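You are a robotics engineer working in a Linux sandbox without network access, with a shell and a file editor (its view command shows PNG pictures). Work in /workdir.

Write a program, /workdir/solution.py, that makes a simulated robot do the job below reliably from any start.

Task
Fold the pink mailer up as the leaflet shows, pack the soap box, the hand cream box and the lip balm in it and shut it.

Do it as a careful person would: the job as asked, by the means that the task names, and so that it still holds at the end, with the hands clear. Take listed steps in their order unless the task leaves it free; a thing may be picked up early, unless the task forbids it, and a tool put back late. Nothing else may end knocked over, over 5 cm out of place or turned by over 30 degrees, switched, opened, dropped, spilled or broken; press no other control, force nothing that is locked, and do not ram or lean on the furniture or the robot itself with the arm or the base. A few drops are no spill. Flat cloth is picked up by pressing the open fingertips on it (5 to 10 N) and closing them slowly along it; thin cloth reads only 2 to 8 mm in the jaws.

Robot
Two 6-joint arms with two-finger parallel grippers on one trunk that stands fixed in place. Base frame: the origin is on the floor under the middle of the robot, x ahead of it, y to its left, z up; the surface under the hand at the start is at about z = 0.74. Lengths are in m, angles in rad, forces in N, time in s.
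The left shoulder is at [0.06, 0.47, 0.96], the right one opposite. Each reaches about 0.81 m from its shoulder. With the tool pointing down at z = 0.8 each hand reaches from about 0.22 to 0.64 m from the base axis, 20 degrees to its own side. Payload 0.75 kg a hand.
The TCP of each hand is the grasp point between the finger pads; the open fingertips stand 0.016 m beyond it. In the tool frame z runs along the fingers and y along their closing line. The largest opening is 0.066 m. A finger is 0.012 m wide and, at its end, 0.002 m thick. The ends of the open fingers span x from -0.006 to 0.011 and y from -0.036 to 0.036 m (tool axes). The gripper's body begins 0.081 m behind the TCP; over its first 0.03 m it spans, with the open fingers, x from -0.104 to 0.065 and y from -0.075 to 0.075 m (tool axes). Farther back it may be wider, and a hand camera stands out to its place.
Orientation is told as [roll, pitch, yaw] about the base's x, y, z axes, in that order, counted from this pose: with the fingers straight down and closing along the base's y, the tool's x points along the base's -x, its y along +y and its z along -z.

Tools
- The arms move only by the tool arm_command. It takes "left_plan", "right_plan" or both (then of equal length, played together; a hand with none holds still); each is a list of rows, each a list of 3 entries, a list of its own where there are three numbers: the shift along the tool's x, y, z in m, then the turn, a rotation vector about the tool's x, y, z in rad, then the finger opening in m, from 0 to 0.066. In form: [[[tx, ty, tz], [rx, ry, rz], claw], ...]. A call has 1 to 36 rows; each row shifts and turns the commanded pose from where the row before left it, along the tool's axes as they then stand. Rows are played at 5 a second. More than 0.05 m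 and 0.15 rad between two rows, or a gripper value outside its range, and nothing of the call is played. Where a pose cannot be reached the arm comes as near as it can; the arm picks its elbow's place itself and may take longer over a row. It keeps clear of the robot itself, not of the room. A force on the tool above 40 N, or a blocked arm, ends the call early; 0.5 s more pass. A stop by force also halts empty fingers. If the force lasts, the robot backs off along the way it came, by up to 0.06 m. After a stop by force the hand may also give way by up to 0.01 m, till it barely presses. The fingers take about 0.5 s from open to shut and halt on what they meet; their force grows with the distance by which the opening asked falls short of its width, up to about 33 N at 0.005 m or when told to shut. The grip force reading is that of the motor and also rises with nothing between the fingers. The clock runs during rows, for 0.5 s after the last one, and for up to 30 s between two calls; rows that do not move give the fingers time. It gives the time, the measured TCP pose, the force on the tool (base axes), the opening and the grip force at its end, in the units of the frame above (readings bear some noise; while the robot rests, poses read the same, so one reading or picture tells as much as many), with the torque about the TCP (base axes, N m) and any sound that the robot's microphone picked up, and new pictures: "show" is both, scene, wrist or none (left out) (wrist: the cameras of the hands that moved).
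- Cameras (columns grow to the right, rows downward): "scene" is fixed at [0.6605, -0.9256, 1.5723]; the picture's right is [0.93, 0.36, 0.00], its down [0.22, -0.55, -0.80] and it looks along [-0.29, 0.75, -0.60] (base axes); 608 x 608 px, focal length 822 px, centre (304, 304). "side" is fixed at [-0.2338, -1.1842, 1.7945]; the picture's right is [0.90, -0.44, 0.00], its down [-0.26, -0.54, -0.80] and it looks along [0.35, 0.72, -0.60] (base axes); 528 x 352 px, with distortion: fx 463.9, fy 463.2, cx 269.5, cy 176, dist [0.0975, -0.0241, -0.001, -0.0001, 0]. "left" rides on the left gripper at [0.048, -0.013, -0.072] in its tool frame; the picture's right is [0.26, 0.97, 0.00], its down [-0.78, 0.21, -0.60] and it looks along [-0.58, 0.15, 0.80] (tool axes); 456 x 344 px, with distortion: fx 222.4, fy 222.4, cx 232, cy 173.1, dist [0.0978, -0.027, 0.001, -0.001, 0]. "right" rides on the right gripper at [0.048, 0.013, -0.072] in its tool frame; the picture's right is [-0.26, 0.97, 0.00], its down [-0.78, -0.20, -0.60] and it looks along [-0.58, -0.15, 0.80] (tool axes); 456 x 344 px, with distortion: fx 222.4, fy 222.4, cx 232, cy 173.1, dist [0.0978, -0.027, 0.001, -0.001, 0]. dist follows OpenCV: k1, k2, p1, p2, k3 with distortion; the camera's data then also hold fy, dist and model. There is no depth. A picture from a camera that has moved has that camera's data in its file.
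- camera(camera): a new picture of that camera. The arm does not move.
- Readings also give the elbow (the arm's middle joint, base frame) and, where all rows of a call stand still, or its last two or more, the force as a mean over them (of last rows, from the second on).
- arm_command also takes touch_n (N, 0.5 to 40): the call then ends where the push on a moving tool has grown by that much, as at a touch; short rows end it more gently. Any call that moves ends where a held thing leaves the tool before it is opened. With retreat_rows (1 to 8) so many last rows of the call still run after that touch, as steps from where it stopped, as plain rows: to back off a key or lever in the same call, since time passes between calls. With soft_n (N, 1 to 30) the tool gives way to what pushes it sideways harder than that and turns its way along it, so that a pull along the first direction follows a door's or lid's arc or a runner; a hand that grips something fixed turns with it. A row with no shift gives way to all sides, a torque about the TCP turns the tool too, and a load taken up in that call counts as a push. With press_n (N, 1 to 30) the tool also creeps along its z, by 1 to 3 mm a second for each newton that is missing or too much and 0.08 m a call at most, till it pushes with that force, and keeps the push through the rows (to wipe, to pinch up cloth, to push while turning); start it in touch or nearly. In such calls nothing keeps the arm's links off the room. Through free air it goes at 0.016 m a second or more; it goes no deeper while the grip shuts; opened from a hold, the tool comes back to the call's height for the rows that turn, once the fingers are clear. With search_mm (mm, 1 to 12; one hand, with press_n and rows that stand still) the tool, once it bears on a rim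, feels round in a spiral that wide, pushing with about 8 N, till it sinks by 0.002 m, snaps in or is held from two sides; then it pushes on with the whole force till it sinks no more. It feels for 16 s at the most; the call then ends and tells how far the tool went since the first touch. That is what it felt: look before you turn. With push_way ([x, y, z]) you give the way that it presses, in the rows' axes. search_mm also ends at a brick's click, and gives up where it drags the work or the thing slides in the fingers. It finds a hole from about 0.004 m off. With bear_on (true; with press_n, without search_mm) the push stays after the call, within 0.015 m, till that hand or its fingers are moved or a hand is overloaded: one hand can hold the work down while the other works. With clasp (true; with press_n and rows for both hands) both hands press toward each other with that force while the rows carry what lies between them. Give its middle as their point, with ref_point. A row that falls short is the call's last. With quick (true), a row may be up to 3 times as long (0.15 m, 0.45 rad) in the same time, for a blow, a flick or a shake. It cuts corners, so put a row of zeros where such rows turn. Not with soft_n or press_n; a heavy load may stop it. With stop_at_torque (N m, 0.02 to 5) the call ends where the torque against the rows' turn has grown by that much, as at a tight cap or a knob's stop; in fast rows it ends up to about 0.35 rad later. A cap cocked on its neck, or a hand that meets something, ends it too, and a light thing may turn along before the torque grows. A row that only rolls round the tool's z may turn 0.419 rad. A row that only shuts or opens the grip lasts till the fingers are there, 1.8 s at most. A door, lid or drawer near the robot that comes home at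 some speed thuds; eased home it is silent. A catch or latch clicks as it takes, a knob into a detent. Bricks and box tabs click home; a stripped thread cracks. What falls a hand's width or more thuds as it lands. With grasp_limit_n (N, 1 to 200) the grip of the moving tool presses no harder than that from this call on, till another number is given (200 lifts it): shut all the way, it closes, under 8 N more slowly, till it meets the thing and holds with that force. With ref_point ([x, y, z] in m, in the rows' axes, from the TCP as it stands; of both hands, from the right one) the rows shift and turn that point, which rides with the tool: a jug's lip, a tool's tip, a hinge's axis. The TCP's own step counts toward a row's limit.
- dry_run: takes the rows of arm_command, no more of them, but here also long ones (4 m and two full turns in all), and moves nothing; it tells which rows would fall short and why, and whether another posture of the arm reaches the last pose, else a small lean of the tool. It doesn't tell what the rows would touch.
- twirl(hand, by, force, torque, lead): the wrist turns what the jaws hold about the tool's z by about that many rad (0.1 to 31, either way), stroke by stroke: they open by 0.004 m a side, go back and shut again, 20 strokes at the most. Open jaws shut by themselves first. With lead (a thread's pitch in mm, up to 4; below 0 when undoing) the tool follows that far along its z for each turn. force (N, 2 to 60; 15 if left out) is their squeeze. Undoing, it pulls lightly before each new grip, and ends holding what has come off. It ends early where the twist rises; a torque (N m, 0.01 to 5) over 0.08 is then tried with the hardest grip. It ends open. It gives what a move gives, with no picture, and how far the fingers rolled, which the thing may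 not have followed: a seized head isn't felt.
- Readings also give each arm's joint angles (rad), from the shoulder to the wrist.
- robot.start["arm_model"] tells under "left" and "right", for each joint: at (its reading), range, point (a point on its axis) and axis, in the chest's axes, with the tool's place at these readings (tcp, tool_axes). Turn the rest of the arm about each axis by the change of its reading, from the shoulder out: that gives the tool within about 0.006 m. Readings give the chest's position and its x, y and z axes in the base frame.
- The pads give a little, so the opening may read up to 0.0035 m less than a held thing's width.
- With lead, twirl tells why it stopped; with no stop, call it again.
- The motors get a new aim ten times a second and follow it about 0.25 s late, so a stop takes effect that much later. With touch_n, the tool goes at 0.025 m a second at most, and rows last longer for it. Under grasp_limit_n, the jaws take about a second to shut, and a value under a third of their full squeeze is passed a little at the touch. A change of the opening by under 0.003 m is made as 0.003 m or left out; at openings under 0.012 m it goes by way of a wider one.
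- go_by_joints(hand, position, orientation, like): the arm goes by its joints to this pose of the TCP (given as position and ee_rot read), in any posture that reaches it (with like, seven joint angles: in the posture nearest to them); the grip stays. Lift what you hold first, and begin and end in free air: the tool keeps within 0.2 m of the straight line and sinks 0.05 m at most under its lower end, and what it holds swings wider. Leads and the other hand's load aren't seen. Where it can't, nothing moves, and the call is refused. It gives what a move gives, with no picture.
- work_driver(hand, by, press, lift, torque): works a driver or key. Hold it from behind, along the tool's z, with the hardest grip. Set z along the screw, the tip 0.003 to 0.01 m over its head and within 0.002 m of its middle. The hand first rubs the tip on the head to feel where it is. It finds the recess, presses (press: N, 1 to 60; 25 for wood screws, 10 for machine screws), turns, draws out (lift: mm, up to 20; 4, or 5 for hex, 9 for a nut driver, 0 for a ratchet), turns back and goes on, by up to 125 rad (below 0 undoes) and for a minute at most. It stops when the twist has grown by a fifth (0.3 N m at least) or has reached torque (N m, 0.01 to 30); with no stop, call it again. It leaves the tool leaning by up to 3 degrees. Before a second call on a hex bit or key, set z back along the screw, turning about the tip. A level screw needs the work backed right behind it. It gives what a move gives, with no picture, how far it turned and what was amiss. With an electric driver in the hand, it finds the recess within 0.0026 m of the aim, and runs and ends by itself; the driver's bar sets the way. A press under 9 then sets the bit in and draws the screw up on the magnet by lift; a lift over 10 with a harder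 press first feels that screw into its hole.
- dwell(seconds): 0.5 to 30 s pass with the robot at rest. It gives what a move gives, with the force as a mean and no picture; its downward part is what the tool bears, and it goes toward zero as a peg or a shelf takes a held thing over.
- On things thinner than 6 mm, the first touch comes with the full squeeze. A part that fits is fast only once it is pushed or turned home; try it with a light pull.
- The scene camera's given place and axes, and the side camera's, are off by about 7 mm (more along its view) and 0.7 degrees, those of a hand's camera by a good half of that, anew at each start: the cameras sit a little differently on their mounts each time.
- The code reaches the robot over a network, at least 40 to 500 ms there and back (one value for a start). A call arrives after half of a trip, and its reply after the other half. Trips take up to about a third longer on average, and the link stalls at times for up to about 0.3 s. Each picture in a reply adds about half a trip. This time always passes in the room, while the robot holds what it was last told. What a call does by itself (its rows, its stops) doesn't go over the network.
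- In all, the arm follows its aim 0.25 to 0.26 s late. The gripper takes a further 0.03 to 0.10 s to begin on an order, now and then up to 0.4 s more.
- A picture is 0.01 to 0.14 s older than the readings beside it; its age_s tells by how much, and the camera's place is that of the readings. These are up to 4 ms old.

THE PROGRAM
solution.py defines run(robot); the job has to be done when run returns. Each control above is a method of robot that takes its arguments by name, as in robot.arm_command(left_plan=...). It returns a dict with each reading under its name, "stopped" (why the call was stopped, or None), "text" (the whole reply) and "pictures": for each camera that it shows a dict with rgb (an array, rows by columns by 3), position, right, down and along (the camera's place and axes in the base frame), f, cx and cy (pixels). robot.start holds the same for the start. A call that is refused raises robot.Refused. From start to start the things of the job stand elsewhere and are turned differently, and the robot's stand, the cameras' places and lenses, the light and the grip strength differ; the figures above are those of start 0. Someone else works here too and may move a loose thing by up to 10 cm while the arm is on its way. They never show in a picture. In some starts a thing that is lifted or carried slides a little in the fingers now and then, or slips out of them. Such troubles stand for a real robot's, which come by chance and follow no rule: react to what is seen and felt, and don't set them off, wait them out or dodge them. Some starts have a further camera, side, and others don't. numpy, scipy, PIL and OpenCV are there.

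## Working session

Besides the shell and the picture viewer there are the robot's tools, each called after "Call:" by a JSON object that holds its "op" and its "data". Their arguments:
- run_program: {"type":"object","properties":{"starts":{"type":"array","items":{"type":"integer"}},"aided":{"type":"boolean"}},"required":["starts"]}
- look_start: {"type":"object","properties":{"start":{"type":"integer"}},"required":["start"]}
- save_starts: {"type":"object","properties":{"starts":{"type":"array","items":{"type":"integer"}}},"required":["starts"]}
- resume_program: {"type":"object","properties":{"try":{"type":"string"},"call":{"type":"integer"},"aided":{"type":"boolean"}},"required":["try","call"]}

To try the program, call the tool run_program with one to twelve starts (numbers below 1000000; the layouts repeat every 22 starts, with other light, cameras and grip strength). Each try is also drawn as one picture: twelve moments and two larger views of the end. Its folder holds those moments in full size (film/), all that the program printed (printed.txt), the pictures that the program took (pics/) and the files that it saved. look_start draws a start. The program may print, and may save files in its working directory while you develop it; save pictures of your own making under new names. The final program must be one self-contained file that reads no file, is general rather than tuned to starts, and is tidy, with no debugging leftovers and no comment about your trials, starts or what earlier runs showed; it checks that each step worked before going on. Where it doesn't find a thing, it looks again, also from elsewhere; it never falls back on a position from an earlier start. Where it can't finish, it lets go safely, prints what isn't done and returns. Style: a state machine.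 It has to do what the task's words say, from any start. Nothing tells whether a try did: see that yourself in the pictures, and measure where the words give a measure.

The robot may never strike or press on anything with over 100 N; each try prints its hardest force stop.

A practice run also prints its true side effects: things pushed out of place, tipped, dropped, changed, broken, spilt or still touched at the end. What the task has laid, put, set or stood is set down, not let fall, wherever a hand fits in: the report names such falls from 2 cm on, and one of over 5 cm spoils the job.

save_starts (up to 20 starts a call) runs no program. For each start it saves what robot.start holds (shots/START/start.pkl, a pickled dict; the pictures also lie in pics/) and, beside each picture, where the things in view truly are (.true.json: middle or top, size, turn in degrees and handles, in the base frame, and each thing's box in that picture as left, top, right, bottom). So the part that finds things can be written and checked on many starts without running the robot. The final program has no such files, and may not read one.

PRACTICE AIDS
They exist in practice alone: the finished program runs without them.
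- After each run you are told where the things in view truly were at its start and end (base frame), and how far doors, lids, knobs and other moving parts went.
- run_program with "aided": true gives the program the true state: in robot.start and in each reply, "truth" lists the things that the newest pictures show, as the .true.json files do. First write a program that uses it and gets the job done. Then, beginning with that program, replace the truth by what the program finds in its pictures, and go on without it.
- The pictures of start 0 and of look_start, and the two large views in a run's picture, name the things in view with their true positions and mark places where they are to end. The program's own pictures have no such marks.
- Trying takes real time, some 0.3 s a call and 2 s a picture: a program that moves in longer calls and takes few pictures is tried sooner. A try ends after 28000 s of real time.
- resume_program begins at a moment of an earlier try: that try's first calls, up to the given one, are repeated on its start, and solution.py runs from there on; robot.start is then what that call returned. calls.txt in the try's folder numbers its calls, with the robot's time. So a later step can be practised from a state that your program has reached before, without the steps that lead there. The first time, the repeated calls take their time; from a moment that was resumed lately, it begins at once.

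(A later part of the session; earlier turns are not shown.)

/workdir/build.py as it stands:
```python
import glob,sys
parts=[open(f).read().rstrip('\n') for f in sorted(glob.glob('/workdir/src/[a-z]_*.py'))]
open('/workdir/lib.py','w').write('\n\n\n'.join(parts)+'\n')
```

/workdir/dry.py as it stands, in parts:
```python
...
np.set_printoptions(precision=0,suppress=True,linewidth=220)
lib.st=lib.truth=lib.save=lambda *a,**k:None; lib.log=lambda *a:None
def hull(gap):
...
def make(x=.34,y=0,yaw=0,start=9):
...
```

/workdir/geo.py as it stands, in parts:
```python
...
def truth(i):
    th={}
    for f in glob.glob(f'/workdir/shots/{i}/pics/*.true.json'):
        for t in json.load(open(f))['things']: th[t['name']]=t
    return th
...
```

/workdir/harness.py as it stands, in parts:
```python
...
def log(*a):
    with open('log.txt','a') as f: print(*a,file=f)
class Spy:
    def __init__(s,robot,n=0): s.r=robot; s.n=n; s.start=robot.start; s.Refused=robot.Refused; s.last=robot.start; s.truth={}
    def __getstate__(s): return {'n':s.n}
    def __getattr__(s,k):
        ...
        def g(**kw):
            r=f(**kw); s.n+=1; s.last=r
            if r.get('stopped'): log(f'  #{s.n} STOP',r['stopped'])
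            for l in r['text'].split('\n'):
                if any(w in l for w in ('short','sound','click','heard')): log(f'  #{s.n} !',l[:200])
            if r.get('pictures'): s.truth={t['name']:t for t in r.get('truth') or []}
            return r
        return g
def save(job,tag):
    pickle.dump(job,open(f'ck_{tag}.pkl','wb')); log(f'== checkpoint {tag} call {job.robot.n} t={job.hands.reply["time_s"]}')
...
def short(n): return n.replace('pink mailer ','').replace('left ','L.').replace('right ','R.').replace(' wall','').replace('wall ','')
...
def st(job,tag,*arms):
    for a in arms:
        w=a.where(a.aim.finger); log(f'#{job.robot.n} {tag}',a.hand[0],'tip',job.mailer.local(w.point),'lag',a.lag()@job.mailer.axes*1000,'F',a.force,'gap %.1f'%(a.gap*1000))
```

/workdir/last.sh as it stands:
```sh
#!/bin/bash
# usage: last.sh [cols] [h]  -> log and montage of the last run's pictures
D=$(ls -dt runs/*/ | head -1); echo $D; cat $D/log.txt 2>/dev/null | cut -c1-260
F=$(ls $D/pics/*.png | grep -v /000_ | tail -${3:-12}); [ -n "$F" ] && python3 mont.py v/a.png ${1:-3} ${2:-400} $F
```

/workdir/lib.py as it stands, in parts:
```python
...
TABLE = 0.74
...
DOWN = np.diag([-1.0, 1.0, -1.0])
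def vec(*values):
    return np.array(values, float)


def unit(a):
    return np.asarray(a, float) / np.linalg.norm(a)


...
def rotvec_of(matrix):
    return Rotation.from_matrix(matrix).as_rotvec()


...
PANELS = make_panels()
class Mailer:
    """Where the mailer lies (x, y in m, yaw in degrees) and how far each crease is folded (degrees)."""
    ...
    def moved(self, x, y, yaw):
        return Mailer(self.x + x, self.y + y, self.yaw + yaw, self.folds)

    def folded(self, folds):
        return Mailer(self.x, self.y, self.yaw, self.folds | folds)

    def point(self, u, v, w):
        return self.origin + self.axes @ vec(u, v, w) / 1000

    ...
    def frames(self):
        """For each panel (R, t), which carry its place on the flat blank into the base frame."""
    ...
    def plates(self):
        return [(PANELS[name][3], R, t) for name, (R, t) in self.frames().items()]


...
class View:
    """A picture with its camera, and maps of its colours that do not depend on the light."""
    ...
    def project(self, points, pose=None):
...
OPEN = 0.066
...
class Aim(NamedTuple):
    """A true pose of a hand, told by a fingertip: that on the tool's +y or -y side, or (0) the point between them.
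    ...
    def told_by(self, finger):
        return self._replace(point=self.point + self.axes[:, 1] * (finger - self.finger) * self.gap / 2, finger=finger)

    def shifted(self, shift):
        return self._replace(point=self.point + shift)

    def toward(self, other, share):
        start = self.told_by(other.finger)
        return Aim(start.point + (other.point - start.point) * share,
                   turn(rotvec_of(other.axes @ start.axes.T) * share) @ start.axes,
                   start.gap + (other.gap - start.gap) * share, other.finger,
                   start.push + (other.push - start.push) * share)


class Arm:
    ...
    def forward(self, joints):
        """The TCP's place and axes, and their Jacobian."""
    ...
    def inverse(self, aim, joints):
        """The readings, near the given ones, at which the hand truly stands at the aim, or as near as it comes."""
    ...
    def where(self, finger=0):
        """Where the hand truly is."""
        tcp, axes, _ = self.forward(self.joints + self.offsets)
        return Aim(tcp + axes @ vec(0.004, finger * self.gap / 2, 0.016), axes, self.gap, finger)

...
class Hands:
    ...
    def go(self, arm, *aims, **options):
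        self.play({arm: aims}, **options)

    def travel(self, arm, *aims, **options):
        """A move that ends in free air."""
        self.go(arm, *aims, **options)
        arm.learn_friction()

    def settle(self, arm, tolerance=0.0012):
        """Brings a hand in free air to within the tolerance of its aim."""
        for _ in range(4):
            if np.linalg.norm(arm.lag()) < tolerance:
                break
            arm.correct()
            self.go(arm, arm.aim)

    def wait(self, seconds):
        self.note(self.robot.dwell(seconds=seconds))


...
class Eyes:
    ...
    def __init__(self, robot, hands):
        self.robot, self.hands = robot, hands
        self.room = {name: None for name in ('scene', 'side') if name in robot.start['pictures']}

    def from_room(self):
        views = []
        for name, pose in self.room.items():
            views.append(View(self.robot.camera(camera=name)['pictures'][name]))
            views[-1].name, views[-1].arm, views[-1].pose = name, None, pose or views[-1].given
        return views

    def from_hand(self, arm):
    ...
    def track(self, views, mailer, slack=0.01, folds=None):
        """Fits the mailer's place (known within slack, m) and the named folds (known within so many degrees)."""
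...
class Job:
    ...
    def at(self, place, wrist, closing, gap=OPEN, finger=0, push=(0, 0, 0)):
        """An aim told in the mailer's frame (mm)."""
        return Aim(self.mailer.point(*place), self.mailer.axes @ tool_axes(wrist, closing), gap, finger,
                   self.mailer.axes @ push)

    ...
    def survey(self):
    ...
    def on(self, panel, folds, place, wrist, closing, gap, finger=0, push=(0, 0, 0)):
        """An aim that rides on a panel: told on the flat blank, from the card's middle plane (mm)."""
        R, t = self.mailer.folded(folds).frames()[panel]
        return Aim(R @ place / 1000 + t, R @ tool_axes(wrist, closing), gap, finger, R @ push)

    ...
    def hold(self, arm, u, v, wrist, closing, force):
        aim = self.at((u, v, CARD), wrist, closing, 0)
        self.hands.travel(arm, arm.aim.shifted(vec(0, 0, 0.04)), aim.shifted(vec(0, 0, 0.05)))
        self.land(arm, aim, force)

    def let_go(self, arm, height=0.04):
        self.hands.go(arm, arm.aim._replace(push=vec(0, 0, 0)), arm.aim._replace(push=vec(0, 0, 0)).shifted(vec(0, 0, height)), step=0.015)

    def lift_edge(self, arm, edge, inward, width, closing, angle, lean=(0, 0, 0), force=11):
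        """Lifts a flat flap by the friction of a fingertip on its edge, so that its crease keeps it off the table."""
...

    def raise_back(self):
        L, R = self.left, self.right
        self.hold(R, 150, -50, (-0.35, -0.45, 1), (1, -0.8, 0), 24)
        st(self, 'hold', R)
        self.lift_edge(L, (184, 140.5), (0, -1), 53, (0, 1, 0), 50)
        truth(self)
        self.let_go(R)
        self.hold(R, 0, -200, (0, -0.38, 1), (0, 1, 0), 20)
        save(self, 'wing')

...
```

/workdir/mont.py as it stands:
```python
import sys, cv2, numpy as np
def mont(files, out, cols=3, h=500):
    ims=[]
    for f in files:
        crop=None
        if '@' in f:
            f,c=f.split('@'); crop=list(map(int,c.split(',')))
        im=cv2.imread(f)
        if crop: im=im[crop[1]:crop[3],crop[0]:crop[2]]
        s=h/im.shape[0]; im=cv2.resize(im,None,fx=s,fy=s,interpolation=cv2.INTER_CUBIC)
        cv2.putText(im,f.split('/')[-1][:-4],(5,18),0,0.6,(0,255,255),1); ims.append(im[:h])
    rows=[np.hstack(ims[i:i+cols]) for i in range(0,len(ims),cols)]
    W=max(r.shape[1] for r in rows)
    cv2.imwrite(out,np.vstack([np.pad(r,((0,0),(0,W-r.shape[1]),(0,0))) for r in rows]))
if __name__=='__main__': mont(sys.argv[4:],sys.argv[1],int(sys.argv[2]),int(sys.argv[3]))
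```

```bash
cd /workdir && ./last.sh 3 450 6
```

```text
runs/022_start9/
#26 hold r tip [151.1 -49.3   3.8] lag [-0.2  0.4  1.3] F [ 4.4  5.  23.4] gap 0.0
#31 landed l tip [185.3 150.7   2.3] lag [-0.2 -0.6 -0. ] F [ 0.9 -0.3 -0.5] gap 65.9
#32 at edge l tip [183.1 136.3   1.3] lag [0.3 1.8 0.7] F [-4.3 14.   0.8] gap 65.9
#33 lifted l tip [164.9  86.   52.1] lag [18.9 30.6 -6. ] F [-4.   2.8  1.2] gap 65.9
  #34 T: ([0.342, 0.004, 0.742], 0, 0) L.lid wing 25
  #36 T: ([0.342, 0.004, 0.742], 0, 0) L.lid wing 25
== checkpoint wing call 41 t=67.2
#42 low l tip [179.9 148.6   3.4] lag [-0.2  1.1  1.1] F [-0.9 -0.3  1.1] gap 65.9
#43 under l tip [181.7  98.2  11.1] lag [-2.1 -3.4 -0.5] F [-3.   4.1  1.3] gap 65.9
#44 pinched l tip [175.6  89.    5.4] lag [4.3 6.7 4.5] F [ 3.9 -4.6 -0.3] gap 2.2
  #45 T: ([0.341, 0.004, 0.743], 1, 1) L.lid wing 56
#46 (45, 0, 30, 1) l tip [135.7  94.7  87.5] lag [5.4 4.  3.7] F [ 0.2 -1.9 -1.6] gap 2.2
#46 (45, 0, 30, 1) r tip [  -1.7 -201.8    1.6] lag [ 1.  -0.8  0.6] F [ 0.   2.4 20.6] gap 0.0
  #47 T: ([0.33, 0.004, 0.752], 4, 3) L.lid wing 25, R.inner 3, R.top 2, R.outer -2, lid 14, R.front ear 1, back 30
#48 (90, -15, 10, 6) l tip [ 70.4  98.7 115.5] lag [2.2 0.7 7. ] F [ 1.9 -2.3  0. ] gap 2.2
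#48 (90, -15, 10, 6) r tip [  -2.  -201.5    1.6] lag [ 1.2 -1.1  0.6] F [-1.9  3.2 20.5] gap 0.0
  #49 T: ([0.32, 0.005, 0.744], 6, 0) L.lid wing 5, R.outer -2, lid 10, R.front ear 1, back 64
#50 (120, -35, 0, 6) l tip [ 42.3 100.  120.1] lag [-9.  -1.1 -3.7] F [ 2.  -1.5  8.7] gap 2.2
#50 (120, -35, 0, 6) r tip [  -2.  -201.5    1.6] lag [ 1.2 -1.1  0.6] F [-0.6  3.7 20.3] gap 0.0
  #51 T: ([0.318, 0.004, 0.744], 7, 2) L.lid wing -4, R.inner 3, R.top 2, R.outer -6, lid 8, R.front ear 1, back 77, L.outer 2
#52 (140, -45, 0, 6) l tip [ 16.7  96.9 121.1] lag [-10.7   2.  -17.8] F [ 3.1  0.7 20.1] gap 2.2
#52 (140, -45, 0, 6) r tip [  -2.  -201.5    1.6] lag [ 1.2 -1.1  0.6] F [-0.4  1.9 20.5] gap 0.0
  #53 T: ([0.318, 0.004, 0.744], 7, 1) L.lid wing -5, R.inner 2, R.top 2, R.outer -5, lid 8, R.front ear 1, L.outer 1, back 90
  #58 T: ([0.318, 0.004, 0.742], 7, 0) L.lid wing 5, R.back ear 1, R.front ear 1, R.lid wing 1
```

View /workdir/v/a.png

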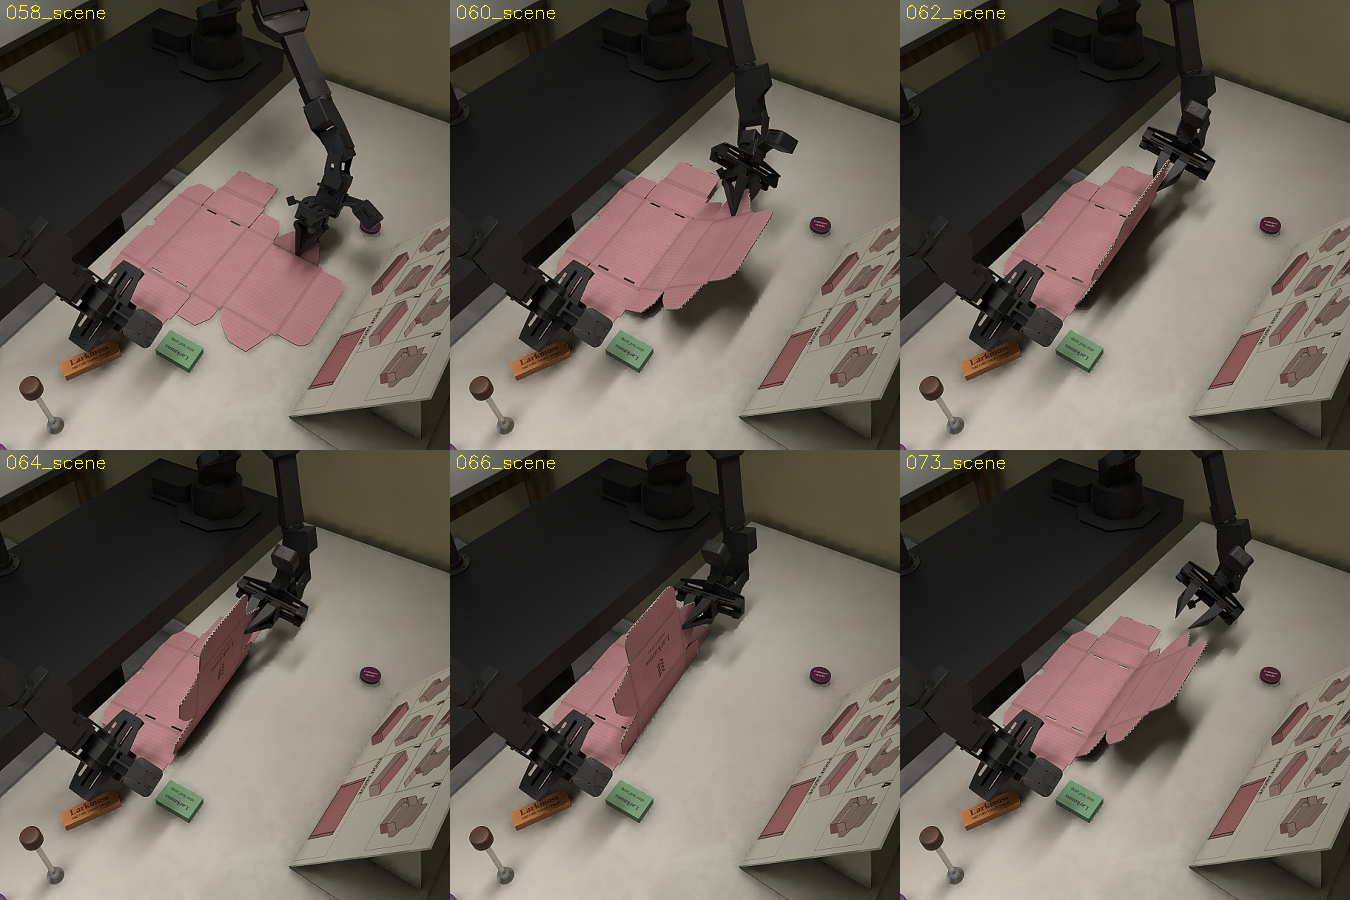

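```bash
cd /workdir && cat > clear.py <<'EOF'
"""dev only: clearances between gripper parts and the mailer, table, platform, other hand"""
import numpy as np,pickle,cv2
from lib import *
np.set_printoptions(precision=0,suppress=True,linewidth=220)
def _hex(c,n=(5,5,7)):
    c=np.array(c,float).reshape(2,2,2,3); out=[]
    for k,a in enumerate(np.linspace(0,1,n[2])):
        for i,b in enumerate(np.linspace(0,1,n[0])):
            for j,d in enumerate(np.linspace(0,1,n[1])):
                if k in(0,n[2]-1) or i in(0,n[0]-1) or j in(0,n[1]-1):
                    p=c[0]*(1-a)+c[1]*a; p=p[0]*(1-b)+p[1]*b; out.append(p[0]*(1-d)+p[1]*d)
    return np.array(out)
def _box(x,y,z,n=(6,6,4)): return _hex([(a,b,c) for c in z for a in x for b in y],n)
FING=_hex([(x,y,16) for x in(-1,9) for y in(0,2)]+[(x,y,-42) for x in(-28,22) for y in(0,24)],(5,3,13))
ROOT=_box((-28,22),(0,24),(-42,-66),(5,3,4))
FIX={'rail':_box((-32,25),(-75,75),(-66,-95),(6,14,4)),'cam':_box((25,65),(-30,30),(-70,-110),(5,6,5)),
     'brk':_box((-104,-32),(-22,22),(-92,-130),(8,5,5)),'wrist':_box((-32,32),(-35,35),(-95,-230),(6,6,12))}
def parts(aim):
    g=aim.gap*500; P={}
    for s,n in((1,'f+'),(-1,'f-')):
        F=(np.vstack([FING,ROOT])+(0,g,0))*(1,s,1); P[n+'tip']=F[F[:,2]>4]; P[n]=F[F[:,2]<=4]
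    P.update(FIX)
    return {k:v/1000@aim.axes.T+aim.tcp for k,v in P.items()}
def plate_dist(P,plate,R,t):
    q=(P-t)@R; o=plate.outline[:,:2]; e=np.roll(o,-1,0)-o; d=q[:,None,:2]-o
    s=np.clip((d*e).sum(-1)/(e*e).sum(-1),0,1); d2=np.linalg.norm(d-s[...,None]*e,axis=-1).min(1)
    cr=((o[:,1]>q[:,None,1])!=(np.roll(o,-1,0)[:,1]>q[:,None,1]))&(q[:,None,0]<o[:,0]+e[:,0]*(q[:,None,1]-o[:,1])/(e[:,1]+1e-12))
    d2=np.where(cr.sum(1)%2,0,d2); dz=np.abs(q[:,2])-plate.half[2]
    return np.where(d2>0,np.hypot(d2,np.maximum(dz,0)),dz)
def clearances(aim,mailer,other=None,skip=()):
    P=parts(aim); out={}
    for name,(R,t) in mailer.frames().items():
        for k,p in P.items():
            if (k,name) in skip or name in skip or k in skip: continue
            out[f'{k}|{name}']=plate_dist(p,PANELS[name][3],R,t).min()*1000
    for k,p in P.items():
        if 'tip' not in k and k not in('f+','f-'): out[f'{k}|table']=(p[:,2].min()-TABLE)*1000
        out[f'{k}|platform']=np.maximum(p[:,0]-.18,p[:,2]-.83).min()*1000
    if other is not None:
        from scipy.spatial import cKDTree
        O=cKDTree(np.vstack(list(parts(other).values())))
        for k,p in P.items(): out[f'{k}|hand']=O.query(p)[0].min()*1000
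    return out
def worst(c,n=4,tips=False):
    return ', '.join(f'{k} {v:.0f}' for k,v in sorted(((k,v) for k,v in c.items() if tips or 'tip' not in k),key=lambda x:x[1])[:n])
def reach(arm,aim):
    """joints (deg) and miss (mm) by walking from the parked pose"""
    q=arm.rest.copy(); a0=Aim(vec(.32,.3*arm.side,.98),DOWN,OPEN); 
    for i in range(0,11): q=arm.inverse(a0.toward(aim,i/10),q)
    p,R,_=arm.forward(q+arm.offsets)
    return np.degrees(q),1000*(np.linalg.norm(p-aim.tcp)+.1*np.linalg.norm(rotvec_of(R@aim.axes.T)))
EOF
cat > t9.py <<'EOF'
import dry; from clear import *
j=dry.make(.34,0,0); R=j.right
m=j.mailer.folded({'back':140,'lid':-45}); res=[]
for tip in ((-25,10),(-35,10)):
  for a in (0,-.2,-.4,-.6):
    for b in (-.2,-.5,-.9):
      for c in range(-180,180,30):
        aim=j.at((*tip,3),(a,b,1),(-np.sin(np.radians(c)),np.cos(np.radians(c)),0),0)
        cl={k:v for k,v in clearances(aim,m,skip=('base','front','right outer')).items() if 'tip' not in k}
        q,miss=reach(R,aim)
        if miss<1 and abs(q[4])>15: res.append((min(cl.values()),tip,a,b,c,q,worst(cl,3)))
res.sort(key=lambda r:-r[0])
for r in res[:14]: print(*r[1:])
EOF
time python3 t9.py
```

```text
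(-35, 10) -0.6 -0.5 90 [ 70.  40. 102. -78.  19.  58.] rail|platform 6, rail|lid 8, wrist|platform 18
(-35, 10) -0.6 -0.2 -60 [ 73.  43.  92. -49.  35. 169.] rail|platform 5, rail|lid 6, cam|platform 10
(-35, 10) -0.6 -0.2 60 [ 73.  44.  90. -48.  36.  55.] rail|platform 4, rail|lid 6, cam|platform 12
(-35, 10) -0.6 -0.2 90 [ 73.  44.  90. -48.  36.  23.] rail|platform 4, rail|lid 12, wrist|platform 20
(-25, 10) -0.6 -0.2 90 [ 72.  45.  89. -47.  36.  22.] rail|lid 2, rail|platform 14, rail|tuck 17
(-35, 10) -0.6 -0.5 60 [ 70.  40. 102. -78.  18.  85.] rail|lid 2, rail|platform 5, wrist|platform 16
(-35, 10) -0.2 -0.2 -90 [ 65.  43.  86.  -9.  36. 163.] rail|lid 2, wrist|lid 22, cam|lid 23
(-35, 10) -0.2 -0.2 90 [ 65.  44.  84.  -9.  38. -17.] rail|lid 2, wrist|lid 22, rail|tuck 23
(-25, 10) -0.2 -0.5 90 [ 61.  40.  96.  13.  16. -38.] rail|lid 2, wrist|lid 10, wrist|tuck 13
(-35, 10) -0.6 -0.9 120 [  66.   40.  111. -157.   19.  111.] rail|lid 2, rail|platform 4, rail|table 5
(-25, 10) -0.6 -0.2 120 [ 72.  45.  89. -48.  36. -13.] brk|platform 2, rail|lid 4, rail|platform 8
(-25, 10) -0.2 -0.2 90 [ 64.  44.  83.  -8.  38. -19.] rail|lid 1, wrist|lid 12, wrist|tuck 15
(-35, 10) -0.6 -0.9 90 [  66.   40.  111. -157.   19.  141.] rail|lid 1, rail|right wing 10, rail|platform 11
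(-25, 10) -0.2 -0.2 -90 [ 64.  43.  85.  -8.  37. 161.] rail|lid 1, wrist|lid 12, cam|lid 13
real	0m6.899s
user	0m6.925s
sys	0m0.084s
```

```bash
cd /workdir && cat geo.py | head -40; python3 - <<'EOF'
from geo import *
import numpy as np
for i in range(22):
    T=truth(i); m=T['pink mailer']; c=np.array(m['centre']); a=np.radians(m['yaw']+90); R=np.array([[np.cos(a),-np.sin(a)],[np.sin(a),np.cos(a)]])
    s='%2d M %.3f %+.3f %+3.0f |'%(i,c[0],c[1],m['yaw']+90)
    for n in ('soap box','hand cream box','lip balm','caddy handle'):
        if n in T:
            p=np.array(T[n]['centre'][:2]); l=(p-c[:2])@R*1000
            s+=' %s %.2f %+.2f %+4.0f (%4.0f %4.0f)|'%(n[:4],*p,T[n]['yaw'],*l)
    print(s,[n for n in T if not n.startswith('pink') and n not in('soap box','hand cream box','lip balm','caddy handle')])
EOF
```

```text
import numpy as np, cv2, json, glob
def load(path):
    c=json.load(open(path[:-4]+'.json')); c={k:(np.array(v) if isinstance(v,list) else v) for k,v in c.items()}
    c['rgb']=cv2.imread(path)[:,:,::-1].copy(); return c
def proj(c,P):
    Q=(np.asarray(P,float)-c['position'])@np.array([c['right'],c['down'],c['along']]).T
    x=Q[...,0]/Q[...,2]; y=Q[...,1]/Q[...,2]
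    if 'dist' in c:
        k1,k2,p1,p2,k3=c['dist']; r2=np.minimum(x*x+y*y,2.5); g=1+k1*r2+k2*r2*r2+k3*r2**3
        x,y=x*g+2*p1*x*y+p2*(r2+2*x*x), y*g+p1*(r2+2*y*y)+2*p2*x*y
    u=np.stack([c['f']*x+c['cx'],c.get('fy',c['f'])*y+c['cy']],-1); u[Q[...,2]<=0]=-1e4
    return u
def truth(i):
    th={}
    for f in glob.glob(f'/workdir/shots/{i}/pics/*.true.json'):
        for t in json.load(open(f))['things']: th[t['name']]=t
    return th
def rect(c,org,ex,ey,nx,ny,res):
    X,Y=np.meshgrid(np.arange(nx)*res,np.arange(ny)*res)
    P=np.array(org)+X[...,None]*np.array(ex)+Y[...,None]*np.array(ey)
    u=proj(c,P).astype(np.float32)
    return cv2.remap(c['rgb'],u[...,0],u[...,1],cv2.INTER_CUBIC)
 0 M 0.309 +0.004 -17 | soap 0.35 -0.30  +45 ( 132 -275)| hand 0.53 -0.21 -170 ( 275 -144)| lip  0.41 +0.31 +162 (  10  326)| []
 1 M 0.324 +0.023  +4 | soap 0.33 -0.26   -8 ( -14 -284)| hand 0.45 -0.36  -97 (  98 -390)| lip  0.58 +0.28  -57 ( 277  240)| []
 2 M 0.277 +0.090 -29 | soap 0.50 -0.23 +113 ( 354 -175)| hand 0.36 -0.23  -76 ( 226 -237)| lip  0.37 +0.41  +75 ( -69  324)| cadd 0.33 -0.35 -180 ( 258 -366)| []
 3 M 0.351 -0.080 +31 | soap 0.31 -0.33  +51 (-168 -194)| hand 0.65 -0.16  +40 ( 217 -220)| lip  0.49 +0.37 +134 ( 357  315)| cadd 0.38 -0.41 +180 (-147 -291)| []
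 4 M 0.327 +0.015 -26 | soap 0.55 -0.25  -73 ( 314 -144)| hand 0.35 -0.26  +92 ( 143 -237)| lip  0.57 +0.24  -37 ( 121  314)| cadd 0.38 -0.41 -180 ( 227 -356)| ['orange bottle']
 5 M 0.299 -0.036 +13 | soap 0.36 -0.34   +6 (  -6 -306)| hand 0.60 -0.33 +137 ( 229 -355)| lip  0.33 +0.42  -86 ( 129  437)| cadd 0.33 -0.46 +180 ( -69 -414)| []
 6 M 0.313 -0.018 +27 | soap 0.57 -0.22 +169 ( 141 -295)| hand 0.45 -0.36  +71 ( -39 -366)| lip  0.42 +0.31 +117 ( 244  245)| cadd 0.38 -0.41 +180 (-120 -373)| []
 7 M 0.304 +0.030 -12 | soap 0.31 -0.32  +43 (  81 -336)| hand 0.39 -0.23  +86 ( 141 -232)| lip  0.48 +0.23  -93 ( 134  234)| []
 8 M 0.278 -0.046 +16 | soap 0.31 -0.39  -10 ( -65 -336)| hand 0.40 -0.32  -75 (  45 -297)| lip  0.34 +0.38 +117 ( 182  395)| cadd 0.33 -0.46 +180 ( -68 -406)| []
 9 M 0.342 +0.004  +0 | soap 0.46 -0.20 -177 ( 114 -203)| hand 0.34 -0.29  +63 (   2 -299)| lip  0.60 +0.24  +17 ( 258  238)| cadd 0.38 -0.41 -180 (  33 -409)| []
10 M 0.366 -0.082 +22 | soap 0.43 -0.37   -6 ( -43 -289)| hand 0.56 -0.22 -140 ( 125 -204)| lip  0.57 +0.21 -119 ( 299  192)| cadd 0.42 -0.46 +180 ( -85 -368)| []
11 M 0.295 -0.063  +4 | soap 0.49 -0.28 +132 ( 184 -227)| hand 0.36 -0.38 -170 (  41 -325)| lip  0.41 +0.19 +105 ( 131  240)| cadd 0.33 -0.46 +180 (   3 -393)| ['orange bottle']
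12 M 0.341 -0.007 +10 | soap 0.50 -0.21  +25 ( 122 -232)| hand 0.28 -0.35 +126 (-116 -324)| lip  0.56 +0.33  -83 ( 273  290)| cadd 0.38 -0.41 -180 ( -36 -398)| []
13 M 0.379 +0.022 +30 | soap 0.56 -0.22 -130 (  37 -301)| hand 0.47 -0.36 -145 (-113 -374)| lip  0.53 +0.38  +86 ( 307  232)| cadd 0.38 -0.41 +180 (-217 -368)| []
14 M 0.325 -0.003 +17 | soap 0.28 -0.34 -116 (-138 -309)| hand 0.45 -0.34 +117 (  18 -355)| lip  0.37 +0.24  -12 ( 114  219)| cadd 0.33 -0.46 +180 (-132 -432)| ['orange bottle']
15 M 0.332 +0.022 -10 | soap 0.49 -0.23  -61 ( 198 -221)| hand 0.32 -0.33 +170 (  49 -348)| lip  0.34 +0.36  -38 ( -47  332)| cadd 0.33 -0.41 +180 (  67 -422)| []
16 M 0.362 +0.064 -36 | soap 0.35 -0.32  -17 ( 211 -318)| hand 0.37 -0.20  -19 ( 162 -215)| lip  0.58 +0.26 -178 (  65  286)| []
17 M 0.278 +0.000 +20 | soap 0.44 -0.35 -117 (  29 -387)| hand 0.29 -0.29 -147 ( -91 -274)| lip  0.53 +0.34 +126 ( 355  236)| cadd 0.33 -0.46 -180 (-111 -444)| ['orange bottle']
18 M 0.243 -0.075  -8 | soap 0.47 -0.34  -57 ( 262 -230)| hand 0.36 -0.32  +87 ( 152 -222)| lip  0.42 +0.20  -38 ( 140  301)| cadd 0.33 -0.46 -180 ( 134 -365)| ['orange bottle']
19 M 0.346 +0.015 -12 | soap 0.34 -0.31   +0 (  57 -319)| hand 0.63 -0.30 +140 ( 343 -253)| lip  0.45 +0.35   -1 (  27  352)| []
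20 M 0.285 -0.093 -10 | soap 0.39 -0.42 -130 ( 164 -305)| hand 0.48 -0.28  +51 ( 227 -148)| lip  0.27 +0.37 +112 ( -99  456)| cadd 0.33 -0.46 +180 ( 102 -350)| ['orange bottle']
21 M 0.305 +0.031 -10 | soap 0.48 -0.41  +33 ( 250 -405)| hand 0.42 -0.24  -13 ( 158 -248)| lip  0.53 +0.19 -153 ( 196  195)| cadd 0.33 -0.46 +180 ( 104 -475)| ['orange bottle']
```

```bash
cd /workdir && cat > t9.py <<'EOF'
import dry; from clear import *
j=dry.make(.39,0,0); R=j.right
m=j.mailer.folded({'back':140,'lid':-48}); res=[]
for tip in ((-25,10),(-35,10)):
  for a in (-.3,-.45,-.6,-.8):
    for b in (0,-.2,-.5,-.9):
      for c in range(-180,180,30):
        aim=j.at((*tip,3),(a,b,1),(-np.sin(np.radians(c)),np.cos(np.radians(c)),0),0)
        cl={k:v for k,v in clearances(aim,m,skip=('base','front','right outer')).items() if 'tip' not in k}
        q,miss=reach(R,aim)
        if miss<1 and abs(q[4])>15: res.append((min(cl.values()),tip,a,b,c,q,worst(cl,3)))
res.sort(key=lambda r:-r[0])
for r in res[:14]: print(*r[1:])
L=j.left
print('pinch')
for x,inc,u,(back,lid,fold) in [(x,inc,u,s) for x,inc,u,ss in ((.33,0,180,((0,0,58),(50,5,30),(95,10,0))),(.39,.55,142,((42,0,25),(90,-20,10),(140,-48,0))),(.39,.3,155,((42,0,25),(90,-20,10),(140,-48,0)))) for s in ss]:
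    j.mailer=Mailer(x,0,0); f={'back':back,'lid':lid,'left wing':fold}
    aim=j.on('left wing',f,(u,97,-1.5),(inc,1,0),(0,0,-1),0,1)
    print(x,inc,u,back,lid,fold,*reach(L,aim),worst(clearances(aim,j.mailer.folded(f),skip=('left wing',))))
EOF
time python3 t9.py
```

```text
(-35, 10) -0.8 -0.2 60 [ 70.  48.  86. -59.  38.  63.] rail|lid 25, rail|table 26, cam|table 27
(-35, 10) -0.8 -0.2 30 [ 70.  47.  86. -59.  38.  89.] brk|tuck 22, brk|lid 23, cam|table 27
(-35, 10) -0.8 0 -60 [ 71.  51.  78. -51.  49. 159.] rail|table 22, rail|lid 27, wrist|platform 29
(-35, 10) -0.8 0 60 [ 71.  52.  76. -50.  50.  51.] rail|table 22, rail|lid 27, wrist|platform 29
(-35, 10) -0.8 0 -30 [ 71.  51.  77. -51.  50. 129.] brk|tuck 21, brk|lid 22, cam|table 28
(-35, 10) -0.8 0 30 [ 71.  52.  76. -50.  50.  80.] brk|tuck 21, brk|lid 22, cam|table 28
(-35, 10) -0.8 -0.5 30 [ 67.  44.  98. -87.  23. 115.] brk|tuck 21, brk|lid 22, cam|table 23
(-35, 10) -0.8 0 0 [ 71.  51.  77. -50.  50. 104.] brk|tuck 21, brk|lid 21, cam|table 32
(-25, 10) -0.8 0 90 [ 71.  53.  75. -50.  50.  13.] rail|table 20, rail|lid 22, rail|tuck 40
(-35, 10) -0.8 0 90 [ 72.  52.  76. -50.  51.  14.] rail|table 20, rail|lid 32, wrist|platform 35
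(-35, 10) -0.8 -0.5 60 [ 67.  44.  97. -87.  23.  92.] cam|table 19, rail|lid 20, wrist|platform 30
(-35, 10) -0.8 -0.2 -30 [ 70.  47.  87. -60.  37. 139.] brk|lid 19, brk|tuck 19, cam|table 27
(-35, 10) -0.8 -0.2 0 [ 70.  47.  87. -60.  37. 113.] brk|tuck 18, brk|lid 18, cam|table 28
(-35, 10) -0.6 0 120 [ 69.  51.  74. -39.  50. -30.] rail|lid 18, rail|table 31, brk|platform 33
pinch
0.33 0 180 0 0 58 [30. 52. 71. 39. 47.  5.] 0.027057722473385934 f-|lid 23, f+|lid 23, rail|table 39, f-|tuck 44
0.33 0 180 50 5 30 [  31.   35.  116.  137.   51. -129.] 0.1356019838552913 f-|lid 23, f+|lid 23, f-|tuck 45, f+|tuck 45
0.33 0 180 95 10 0 [  27.   41.  119.  116.   81. -172.] 8.508949378322765 f+|lid 24, f-|lid 24, cam|left back ear 41, f+|tuck 45
0.39 0.55 142 42 0 25 [ 23.  51.  74.  64.  59. -55.] 0.06672493950515995 f-|lid 16, f+|lid 16, f+|left back ear 25, f-|left back ear 26
0.39 0.55 142 90 -20 10 [  25.   39.   97.   83.   53. -105.] 0.08697047928837466 f-|lid 16, f+|lid 17, f+|left back ear 24, f-|left back ear 25
0.39 0.55 142 140 -48 0 [  29.   36.  112.   99.   50. -146.] 0.10636328733642834 f+|lid 17, f-|lid 17, f+|left back ear 23, f-|left back ear 23
0.39 0.3 155 42 0 25 [ 23.  48.  84.  82.  52. -71.] 0.07590684213995536 f-|lid 19, f+|lid 20, f+|left back ear 35, f-|left back ear 35
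0.39 0.3 155 90 -20 10 [  24.   40.  102.  100.   58. -120.] 0.0827420151746405 f-|lid 20, f+|lid 20, f+|left back ear 34, f-|left back ear 34
0.39 0.3 155 140 -48 0 [  26.   40.  113.  107.   63. -155.] 0.08843937134728111 f+|lid 20, f-|lid 20, f+|left back ear 33, f-|left back ear 33
real	0m9.403s
user	0m9.417s
sys	0m0.092s
```

```bash
cd /workdir && python3 - <<'EOF'
p='src/f_job.py'; s=open(p).read()
a=s.index("    def raise_back("); 
s=s[:a]+'''    def viewpoint(self, arm, target, toward_camera, distance):
        """The aim at which a hand's camera looks at the target (mailer's frame, mm), with the fingers below it."""
        along = -self.mailer.axes @ unit(toward_camera)
        down = unit(vec(0, 0, -1) + along * along[2])
        position, axes = self.eyes.in_tool[arm]
        tool = np.column_stack([np.cross(-down, along), -down, along]) @ axes.T
        tcp = self.mailer.point(*target) - along * distance / 1000 - tool @ position
        return Aim(tcp + tool @ vec(0.004, 0, 0.016), tool, OPEN)

    def look(self, arms=(), slack=0.01, **folds):
        views = self.eyes.from_room() + [self.eyes.from_hand(arm) for arm in arms]
        self.mailer, fit = self.eyes.track(views, self.mailer, slack, {name.replace('_', ' '): spread for name, spread in folds.items()})
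        seen(self, fit, views)
        return fit

    def on_wing(self, state, place, slant, gap, push=0, off=0):
        back, lid, wing = state
        aim = self.on('left wing', {'back': back, 'lid': lid, 'left wing': wing}, (place, 98, -1.5 - off), (slant, 1, 0), (0, 0, -1), gap, 1)
        return aim._replace(push=vec(0, 0, -push))

    def lift_wing(self):
        L, R = self.left, self.right
        self.hold(R, 150, -50, (-0.35, -0.45, 1), (1, -0.8, 0), 24)
        self.lift_edge(L, (184, 140.5), (0, -1), 53, (0, 1, 0), 50)
        self.mailer = self.mailer.folded({'left wing': 24})
        self.let_go(R)
        self.look([L], 0.003, left_wing=15)

    def pinch_wing(self, place, slant, angle):
        L, folds = self.left, self.mailer.folds
        state = folds['back'], folds['lid'], angle
        under = self.on_wing(state, place, slant, OPEN, off=2)
        outside = under._replace(point=self.on('left wing', {'left wing': 0}, (place + 25 * slant, 152, 3), (0, 1, 0), (0, 0, 1), 0).point)
        if folds['back'] > 20:
            outside = outside.shifted(self.mailer.frames()['lid'][0] @ vec(0, 0, -0.012))
        self.hands.travel(L, outside.shifted(vec(0, 0.02, 0.05)), outside)
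        self.hands.settle(L, 0.002)
        self.hands.go(L, under, step=0.01)
        self.hands.go(L, *[self.on_wing(state, place, slant, gap, off=4) for gap in (0.05, 0.035, 0.02, 0.014)])
        self.hands.settle(L, 0.002)
        st(self, 'ready', L)
        self.hands.go(L, self.on_wing(state, place, slant, 0), rest=3)
        st(self, 'pinched', L)
        self.grip = place, slant

    def bend_wing(self, *states, step=0.01):
        self.hands.go(self.left, *[self.on_wing(state[:3], *self.grip, 0, state[3]) for state in states], step=step)
        self.mailer = self.mailer.folded(dict(zip(('back', 'lid', 'left wing'), states[-1])))
        st(self, f'{states[-1]}', self.left)
        truth(self, ('scene', 'right'))

    def carry(self, x, y, yaw):
        start, aims = self.mailer, []
        state = [start.folds[name] for name in ('back', 'lid', 'left wing')]
        for share in np.linspace(0, 1, 6)[1:]:
            self.mailer = start.moved(*(vec(x - start.x, y - start.y, yaw - start.yaw) * share))
            aims.append(self.on_wing(state, *self.grip, 0).shifted(vec(0, 0, 0.004)))
        self.hands.go(self.left, *aims, step=0.012)
        truth(self)

    def drop_wing(self):
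        L = self.left
        self.hands.go(L, L.aim.told_by(0)._replace(gap=0.03), rest=2)
        self.hands.go(L, L.aim.shifted(-0.075 * L.aim.axes[:, 2]))

    def raise_back(self):
        L, R = self.left, self.right
        self.hold(R, -10, -125, (-0.1, -0.45, 1), (0, 1, 0), 24)
        self.pinch_wing(175, 0.15, 58)
        self.bend_wing((15, 0, 50, 0), (30, 3, 42, 0), (45, 6, 30, 1), (60, 8, 22, 3), (75, 8, 15, 4), (95, 8, 10, 5))
        self.hands.wait(3)
        self.bend_wing((75, 5, 10, 3), (60, 2, 10, 0), (45, 0, 10, 0))
        self.let_go(R, 0.08)
        self.carry(0.39, 0, 0)
        self.drop_wing()
        self.hands.travel(R, self.viewpoint(R, (40, 0, 30), (-0.3, -1, 1.1), 330))
        self.hands.travel(L, self.viewpoint(L, (40, 0, 30), (-0.3, 1, 1.1), 330))
        self.look([L, R], 0.02, back=15, lid=10, left_wing=15)

    def fold_back(self):
        L, R = self.left, self.right
        self.hold(R, -35, 10, (-0.8, -0.15, 1), (-0.87, 0.5, 0), 24)
        self.pinch_wing(145, 0.5, 25)
        self.bend_wing((60, -5, 20, 0), (75, -12, 15, 1), (90, -20, 10, 2))
        self.bend_wing((105, -28, 5, 3), (120, -36, 0, 4))
        self.bend_wing((130, -42, 0, 5), (140, -48, 0, 5))
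        self.hands.wait(12)
        self.bend_wing((125, -40, 0, 0), (110, -32, 0, 0), (95, -25, 0, 0), (85, -20, 0, 0))
        self.drop_wing()
        self.let_go(R)
        self.hands.travel(R, self.viewpoint(R, (40, 0, 30), (-0.3, -1, 1.1), 330))
        self.hands.travel(L, self.viewpoint(L, (40, 0, 30), (-0.3, 1, 1.1), 330))
        self.look([L, R], 0.01, back=15, lid=15, left_wing=15)
'''
open(p,'w').write(s)
p='src/e_eyes.py'; s=open(p).read()
s=s.replace('''if name in robot.start['pictures']}
''','''if name in robot.start['pictures']}
        self.in_tool = {}
        for arm in hands.left, hands.right:
            tcp, axes, _ = arm.forward(arm.joints)
            position, camera = View(robot.start['pictures'][arm.hand]).given
            self.in_tool[arm] = (position - tcp) @ axes, axes.T @ camera
''',1)
open(p,'w').write(s)
open('src/z_dev.py','w').write('from harness import st, truth, save, log, seen\n')
open('harness.py','a').write('''
NAMES={'front':'front wall','back':'back wall','lid':'lid','tuck':'tuck flap'}
for h in('left','right'):
    for a,b in(('front ear','front ear'),('back ear','back ear'),('outer','outer wall'),('top','wall top'),('inner','inner wall'),('wing','lid wing')): NAMES[f'{h} {a}']=f'{h} {b}'
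def seen(job,fit,views):
    import lib
    T=job.robot.all; m=job.mailer; t=T.get('pink mailer'); s=''
    if t: s='err %.0f %.0f %.0f|'%((m.x-t['centre'][0])*1000,(m.y-t['centre'][1])*1000,m.yaw-t['yaw']-90)
    for n,v in m.folds.items():
        t=T.get('pink mailer '+NAMES.get(n,'?'))
        if abs(v)>3 or t and abs(t['now'])>3: s+=f" {short(n)} {v:.0f}/"+(f"{t['now']:.0f}" if t else '?')
    log(f'  #{job.robot.n} SEEN %.3f %.3f %.0f share %.2f n %d'%(m.x,m.y,m.yaw,fit.share,fit.agree),s)
    ims=[]
    for v in views:
        im=np.ascontiguousarray(v.rgb[:,:,::-1]); k=2 if v.arm else 1.5; im=cv2.resize(im,None,fx=k,fy=k)
        for plate,R,t in m.plates():
            o=plate.outline; d=(o[:,None]+(np.roll(o,-1,0)-o)[:,None]*np.linspace(0,1,6)[:,None]).reshape(-1,3)
            cv2.polylines(im,[np.round(((v.project(d@R.T+t)+.5)*k-.5)*8).astype(np.int32)],True,(0,255,0),1,cv2.LINE_AA,3)
        cv2.imwrite(f'seen_{job.robot.n:03d}_{v.name}.jpg',im)
    pickle.dump((views,m,dict(T)),open(f'views_{job.robot.n:03d}.pkl','wb'))
''')
p='harness.py'; s=open(p).read()
s=s.replace("s.truth={}\n","s.truth={}; s.all={}\n",1)
s=s.replace("            return r\n        return g","            if k!='camera': s.all={}\n            if r.get('pictures'): s.all.update(s.truth)\n            return r\n        return g")
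open(p,'w').write(s)
EOF
sed -i 's/lib.st=lib.truth=lib.save=/lib.st=lib.truth=lib.save=lib.seen=/' dry.py
python3 build.py; cat > t9.py <<'EOF'
import dry; dry.VERB=1
j=dry.make(.342,0,0); j.look=lambda *a,**k:None
j.lift_wing(); j.raise_back(); j.fold_back()
EOF
python3 t9.py | cut -c1-150
cat > solution.py <<'EOF'
import sys; sys.path.insert(0,'/workdir')
from lib import *
from harness import *
def run(robot):
    j=Job(Spy(robot)); j.survey(); save(j,'survey')
    j.lift_wing(); save(j,'wing'); j.raise_back(); save(j,'raised'); j.fold_back(); save(j,'back')
EOF
```

```text
   make:31 l miss 0 low 313 plat 142 sep 1000 q [ 33.  -7. 110.   0.  77.  33.] min|q6| 77
   make:31 r miss 0 low 317 plat 149 sep 1000 q [ 33.  -7. 110.   0.  77.  33.] min|q6| 77
   hold:723 r miss 0 low 100 plat 148 sep 309 q [ 42.  42.  82.  10.  27. 163.] min|q6| 27
   land:716 r miss 0 low 58 plat 195 sep 312 q [ 42.  47.  82.  13.  23. 161.] min|q6| 23
   land:718 r miss 0 low 50 plat 195 sep 333 q [ 42.  48.  82.  13.  22. 160.] min|q6| 22
   bear:712 r miss 0 low 50 plat 195 sep 336 q [ 42.  48.  82.  13.  22. 160.] min|q6| 22
   lift_edge:735 l miss 0 low 115 plat 161 sep 113 q [31. 50. 60. 18. 62. 24.] min|q6| 60
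   land:716 l miss 0 low 73 plat 285 sep 100 q [31. 54. 61. 19. 57. 22.] min|q6| 57
   land:718 l miss 0 low 65 plat 285 sep 100 q [31. 55. 61. 19. 56. 22.] min|q6| 56
   bear:712 l miss 0 low 65 plat 285 sep 100 q [31. 55. 61. 19. 56. 22.] min|q6| 56
   lift_edge:739 l miss 0 low 65 plat 285 sep 90 q [32. 56. 58. 18. 57. 23.] min|q6| 56
   lift_edge:743 l miss 0 low 66 plat 285 sep 85 q [34. 54. 53. 17. 64. 27.] min|q6| 57
   lift_edge:748 l miss 0 low 112 plat 285 sep 87 q [30. 48. 63. 18. 61. 22.] min|q6| 61
   let_go:727 r miss 0 low 50 plat 195 sep 114 q [ 42.  43.  82.  11.  26. 162.] min|q6| 22
   hold:723 r miss 0 low 94 plat 80 sep 112 q [ 45.  22. 117.  35.  23.  14.] min|q6| 23
   land:716 r miss 0 low 53 plat 80 sep 229 q [ 45.  28. 118.  46.  18.   2.] min|q6| 18
   land:718 r miss 0 low 45 plat 80 sep 234 q [ 45.  30. 117.  49.  17.  -1.] min|q6| 17
   bear:712 r miss 0 low 45 plat 80 sep 236 q [ 45.  30. 117.  49.  17.  -1.] min|q6| 17
   pinch_wing:785 l miss 0 low 46 plat 286 sep 240 q [25. 56. 61. 37. 63.  5.] min|q6| 61
   pinch_wing:787 l miss 0 low 47 plat 289 sep 207 q [30. 61. 50. 36. 65. 14.] min|q6| 63
   pinch_wing:788 l miss 0 low 36 plat 289 sep 208 q [28. 60. 56. 37. 62.  9.] min|q6| 62
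   pinch_wing:791 l miss 0 low 34 plat 289 sep 223 q [28. 60. 56. 37. 62.  8.] min|q6| 62
!! bend_wing:796 l miss 11 low 38 plat 99 sep 188 q [  30.   36.  125.  129.   72. -172.] min|q6| 32
!! bend_wing:796 l miss 4 low 38 plat 106 sep 189 q [ 21.  49.  93.  99.  66. -95.] min|q6| 64
   let_go:727 r miss 0 low 45 plat 80 sep 225 q [ 45.  18. 116.  29.  28.  20.] min|q6| 17
   carry:807 l miss 0 low 38 plat 234 sep 248 q [ 19.  54.  79.  94.  67. -86.] min|q6| 66
   drop_wing:812 l miss 0 low 42 plat 281 sep 261 q [ 19.  54.  79.  94.  67. -86.] min|q6| 67
   drop_wing:813 l miss 0 low 44 plat 280 sep 267 q [ 11.  49.  86.  89.  73. -88.] min|q6| 67
   raise_back:825 r miss 0 low 142 plat 88 sep 315 q [ 42.  16.  92.   4.  67. -47.] min|q6| 34
   raise_back:826 l miss 0 low 86 plat 151 sep 141 q [ 42.  16.  92.   4.  67. -47.] min|q6| 59
   hold:723 r miss 0 low 75 plat 48 sep 72 q [ 70.  42.  84. -52.  44.  53.] min|q6| 40
   land:716 r miss 0 low 33 plat 35 sep 76 q [ 70.  47.  84. -56.  41.  59.] min|q6| 41
   land:718 r miss 0 low 25 plat 35 sep 85 q [ 70.  49.  84. -57.  41.  60.] min|q6| 41
   bear:712 r miss 0 low 25 plat 35 sep 88 q [ 70.  49.  84. -57.  41.  60.] min|q6| 41
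   pinch_wing:785 l miss 0 low 77 plat 159 sep 90 q [ 19.  43.  85.  67.  58. -64.] min|q6| 58
   pinch_wing:787 l miss 0 low 75 plat 245 sep 110 q [ 26.  44.  84.  70.  53. -61.] min|q6| 53
   pinch_wing:788 l miss 0 low 57 plat 246 sep 111 q [ 24.  48.  80.  69.  55. -62.] min|q6| 53
   pinch_wing:791 l miss 0 low 56 plat 263 sep 132 q [ 23.  48.  79.  69.  55. -62.] min|q6| 55
   bend_wing:796 l miss 0 low 57 plat 198 sep 101 q [  25.   39.   98.   86.   54. -108.] min|q6| 52
   bend_wing:796 l miss 0 low 62 plat 166 sep 78 q [  26.   38.  105.   91.   55. -131.] min|q6| 54
   bend_wing:796 l miss 0 low 50 plat 141 sep 65 q [  28.   37.  112.  101.   52. -148.] min|q6| 52
   bend_wing:796 l miss 0 low 52 plat 144 sep 66 q [  22.   47.   85.   78.   67. -100.] min|q6| 53
   drop_wing:812 l miss 0 low 59 plat 224 sep 122 q [  22.   47.   85.   78.   67. -100.] min|q6| 67
   drop_wing:813 l miss 0 low 63 plat 226 sep 125 q [  14.   42.   88.   72.   73. -100.] min|q6| 68
   let_go:727 r miss 0 low 25 plat 35 sep 162 q [ 70.  43.  84. -53.  43.  54.] min|q6| 41
   fold_back:840 r miss 0 low 90 plat 54 sep 182 q [ 42.  16.  92.   4.  67. -47.] min|q6| 38
   fold_back:841 l miss 0 low 113 plat 151 sep 141 q [ 42.  16.  92.   4.  67. -47.] min|q6| 60
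```

```bash
cd /workdir && sed -i 's/self.pinch_wing(175, 0.15, 58)/self.pinch_wing(172, 0.3, 58)/; s/(95, 8, 10, 5))/(92, 8, 10, 5))/' src/f_job.py && python3 build.py && python3 t9.py | grep '!!'
```

```text
!! pinch_wing:787 l miss 41 low 41 plat 300 sep 210 q [29. 67. 32. 36. 80. 17.] min|q6| 77
!! pinch_wing:788 l miss 40 low 29 plat 300 sep 212 q [27. 67. 40. 37. 77. 12.] min|q6| 77
!! pinch_wing:791 l miss 7 low 28 plat 300 sep 229 q [27. 67. 41. 37. 76. 12.] min|q6| 76
```

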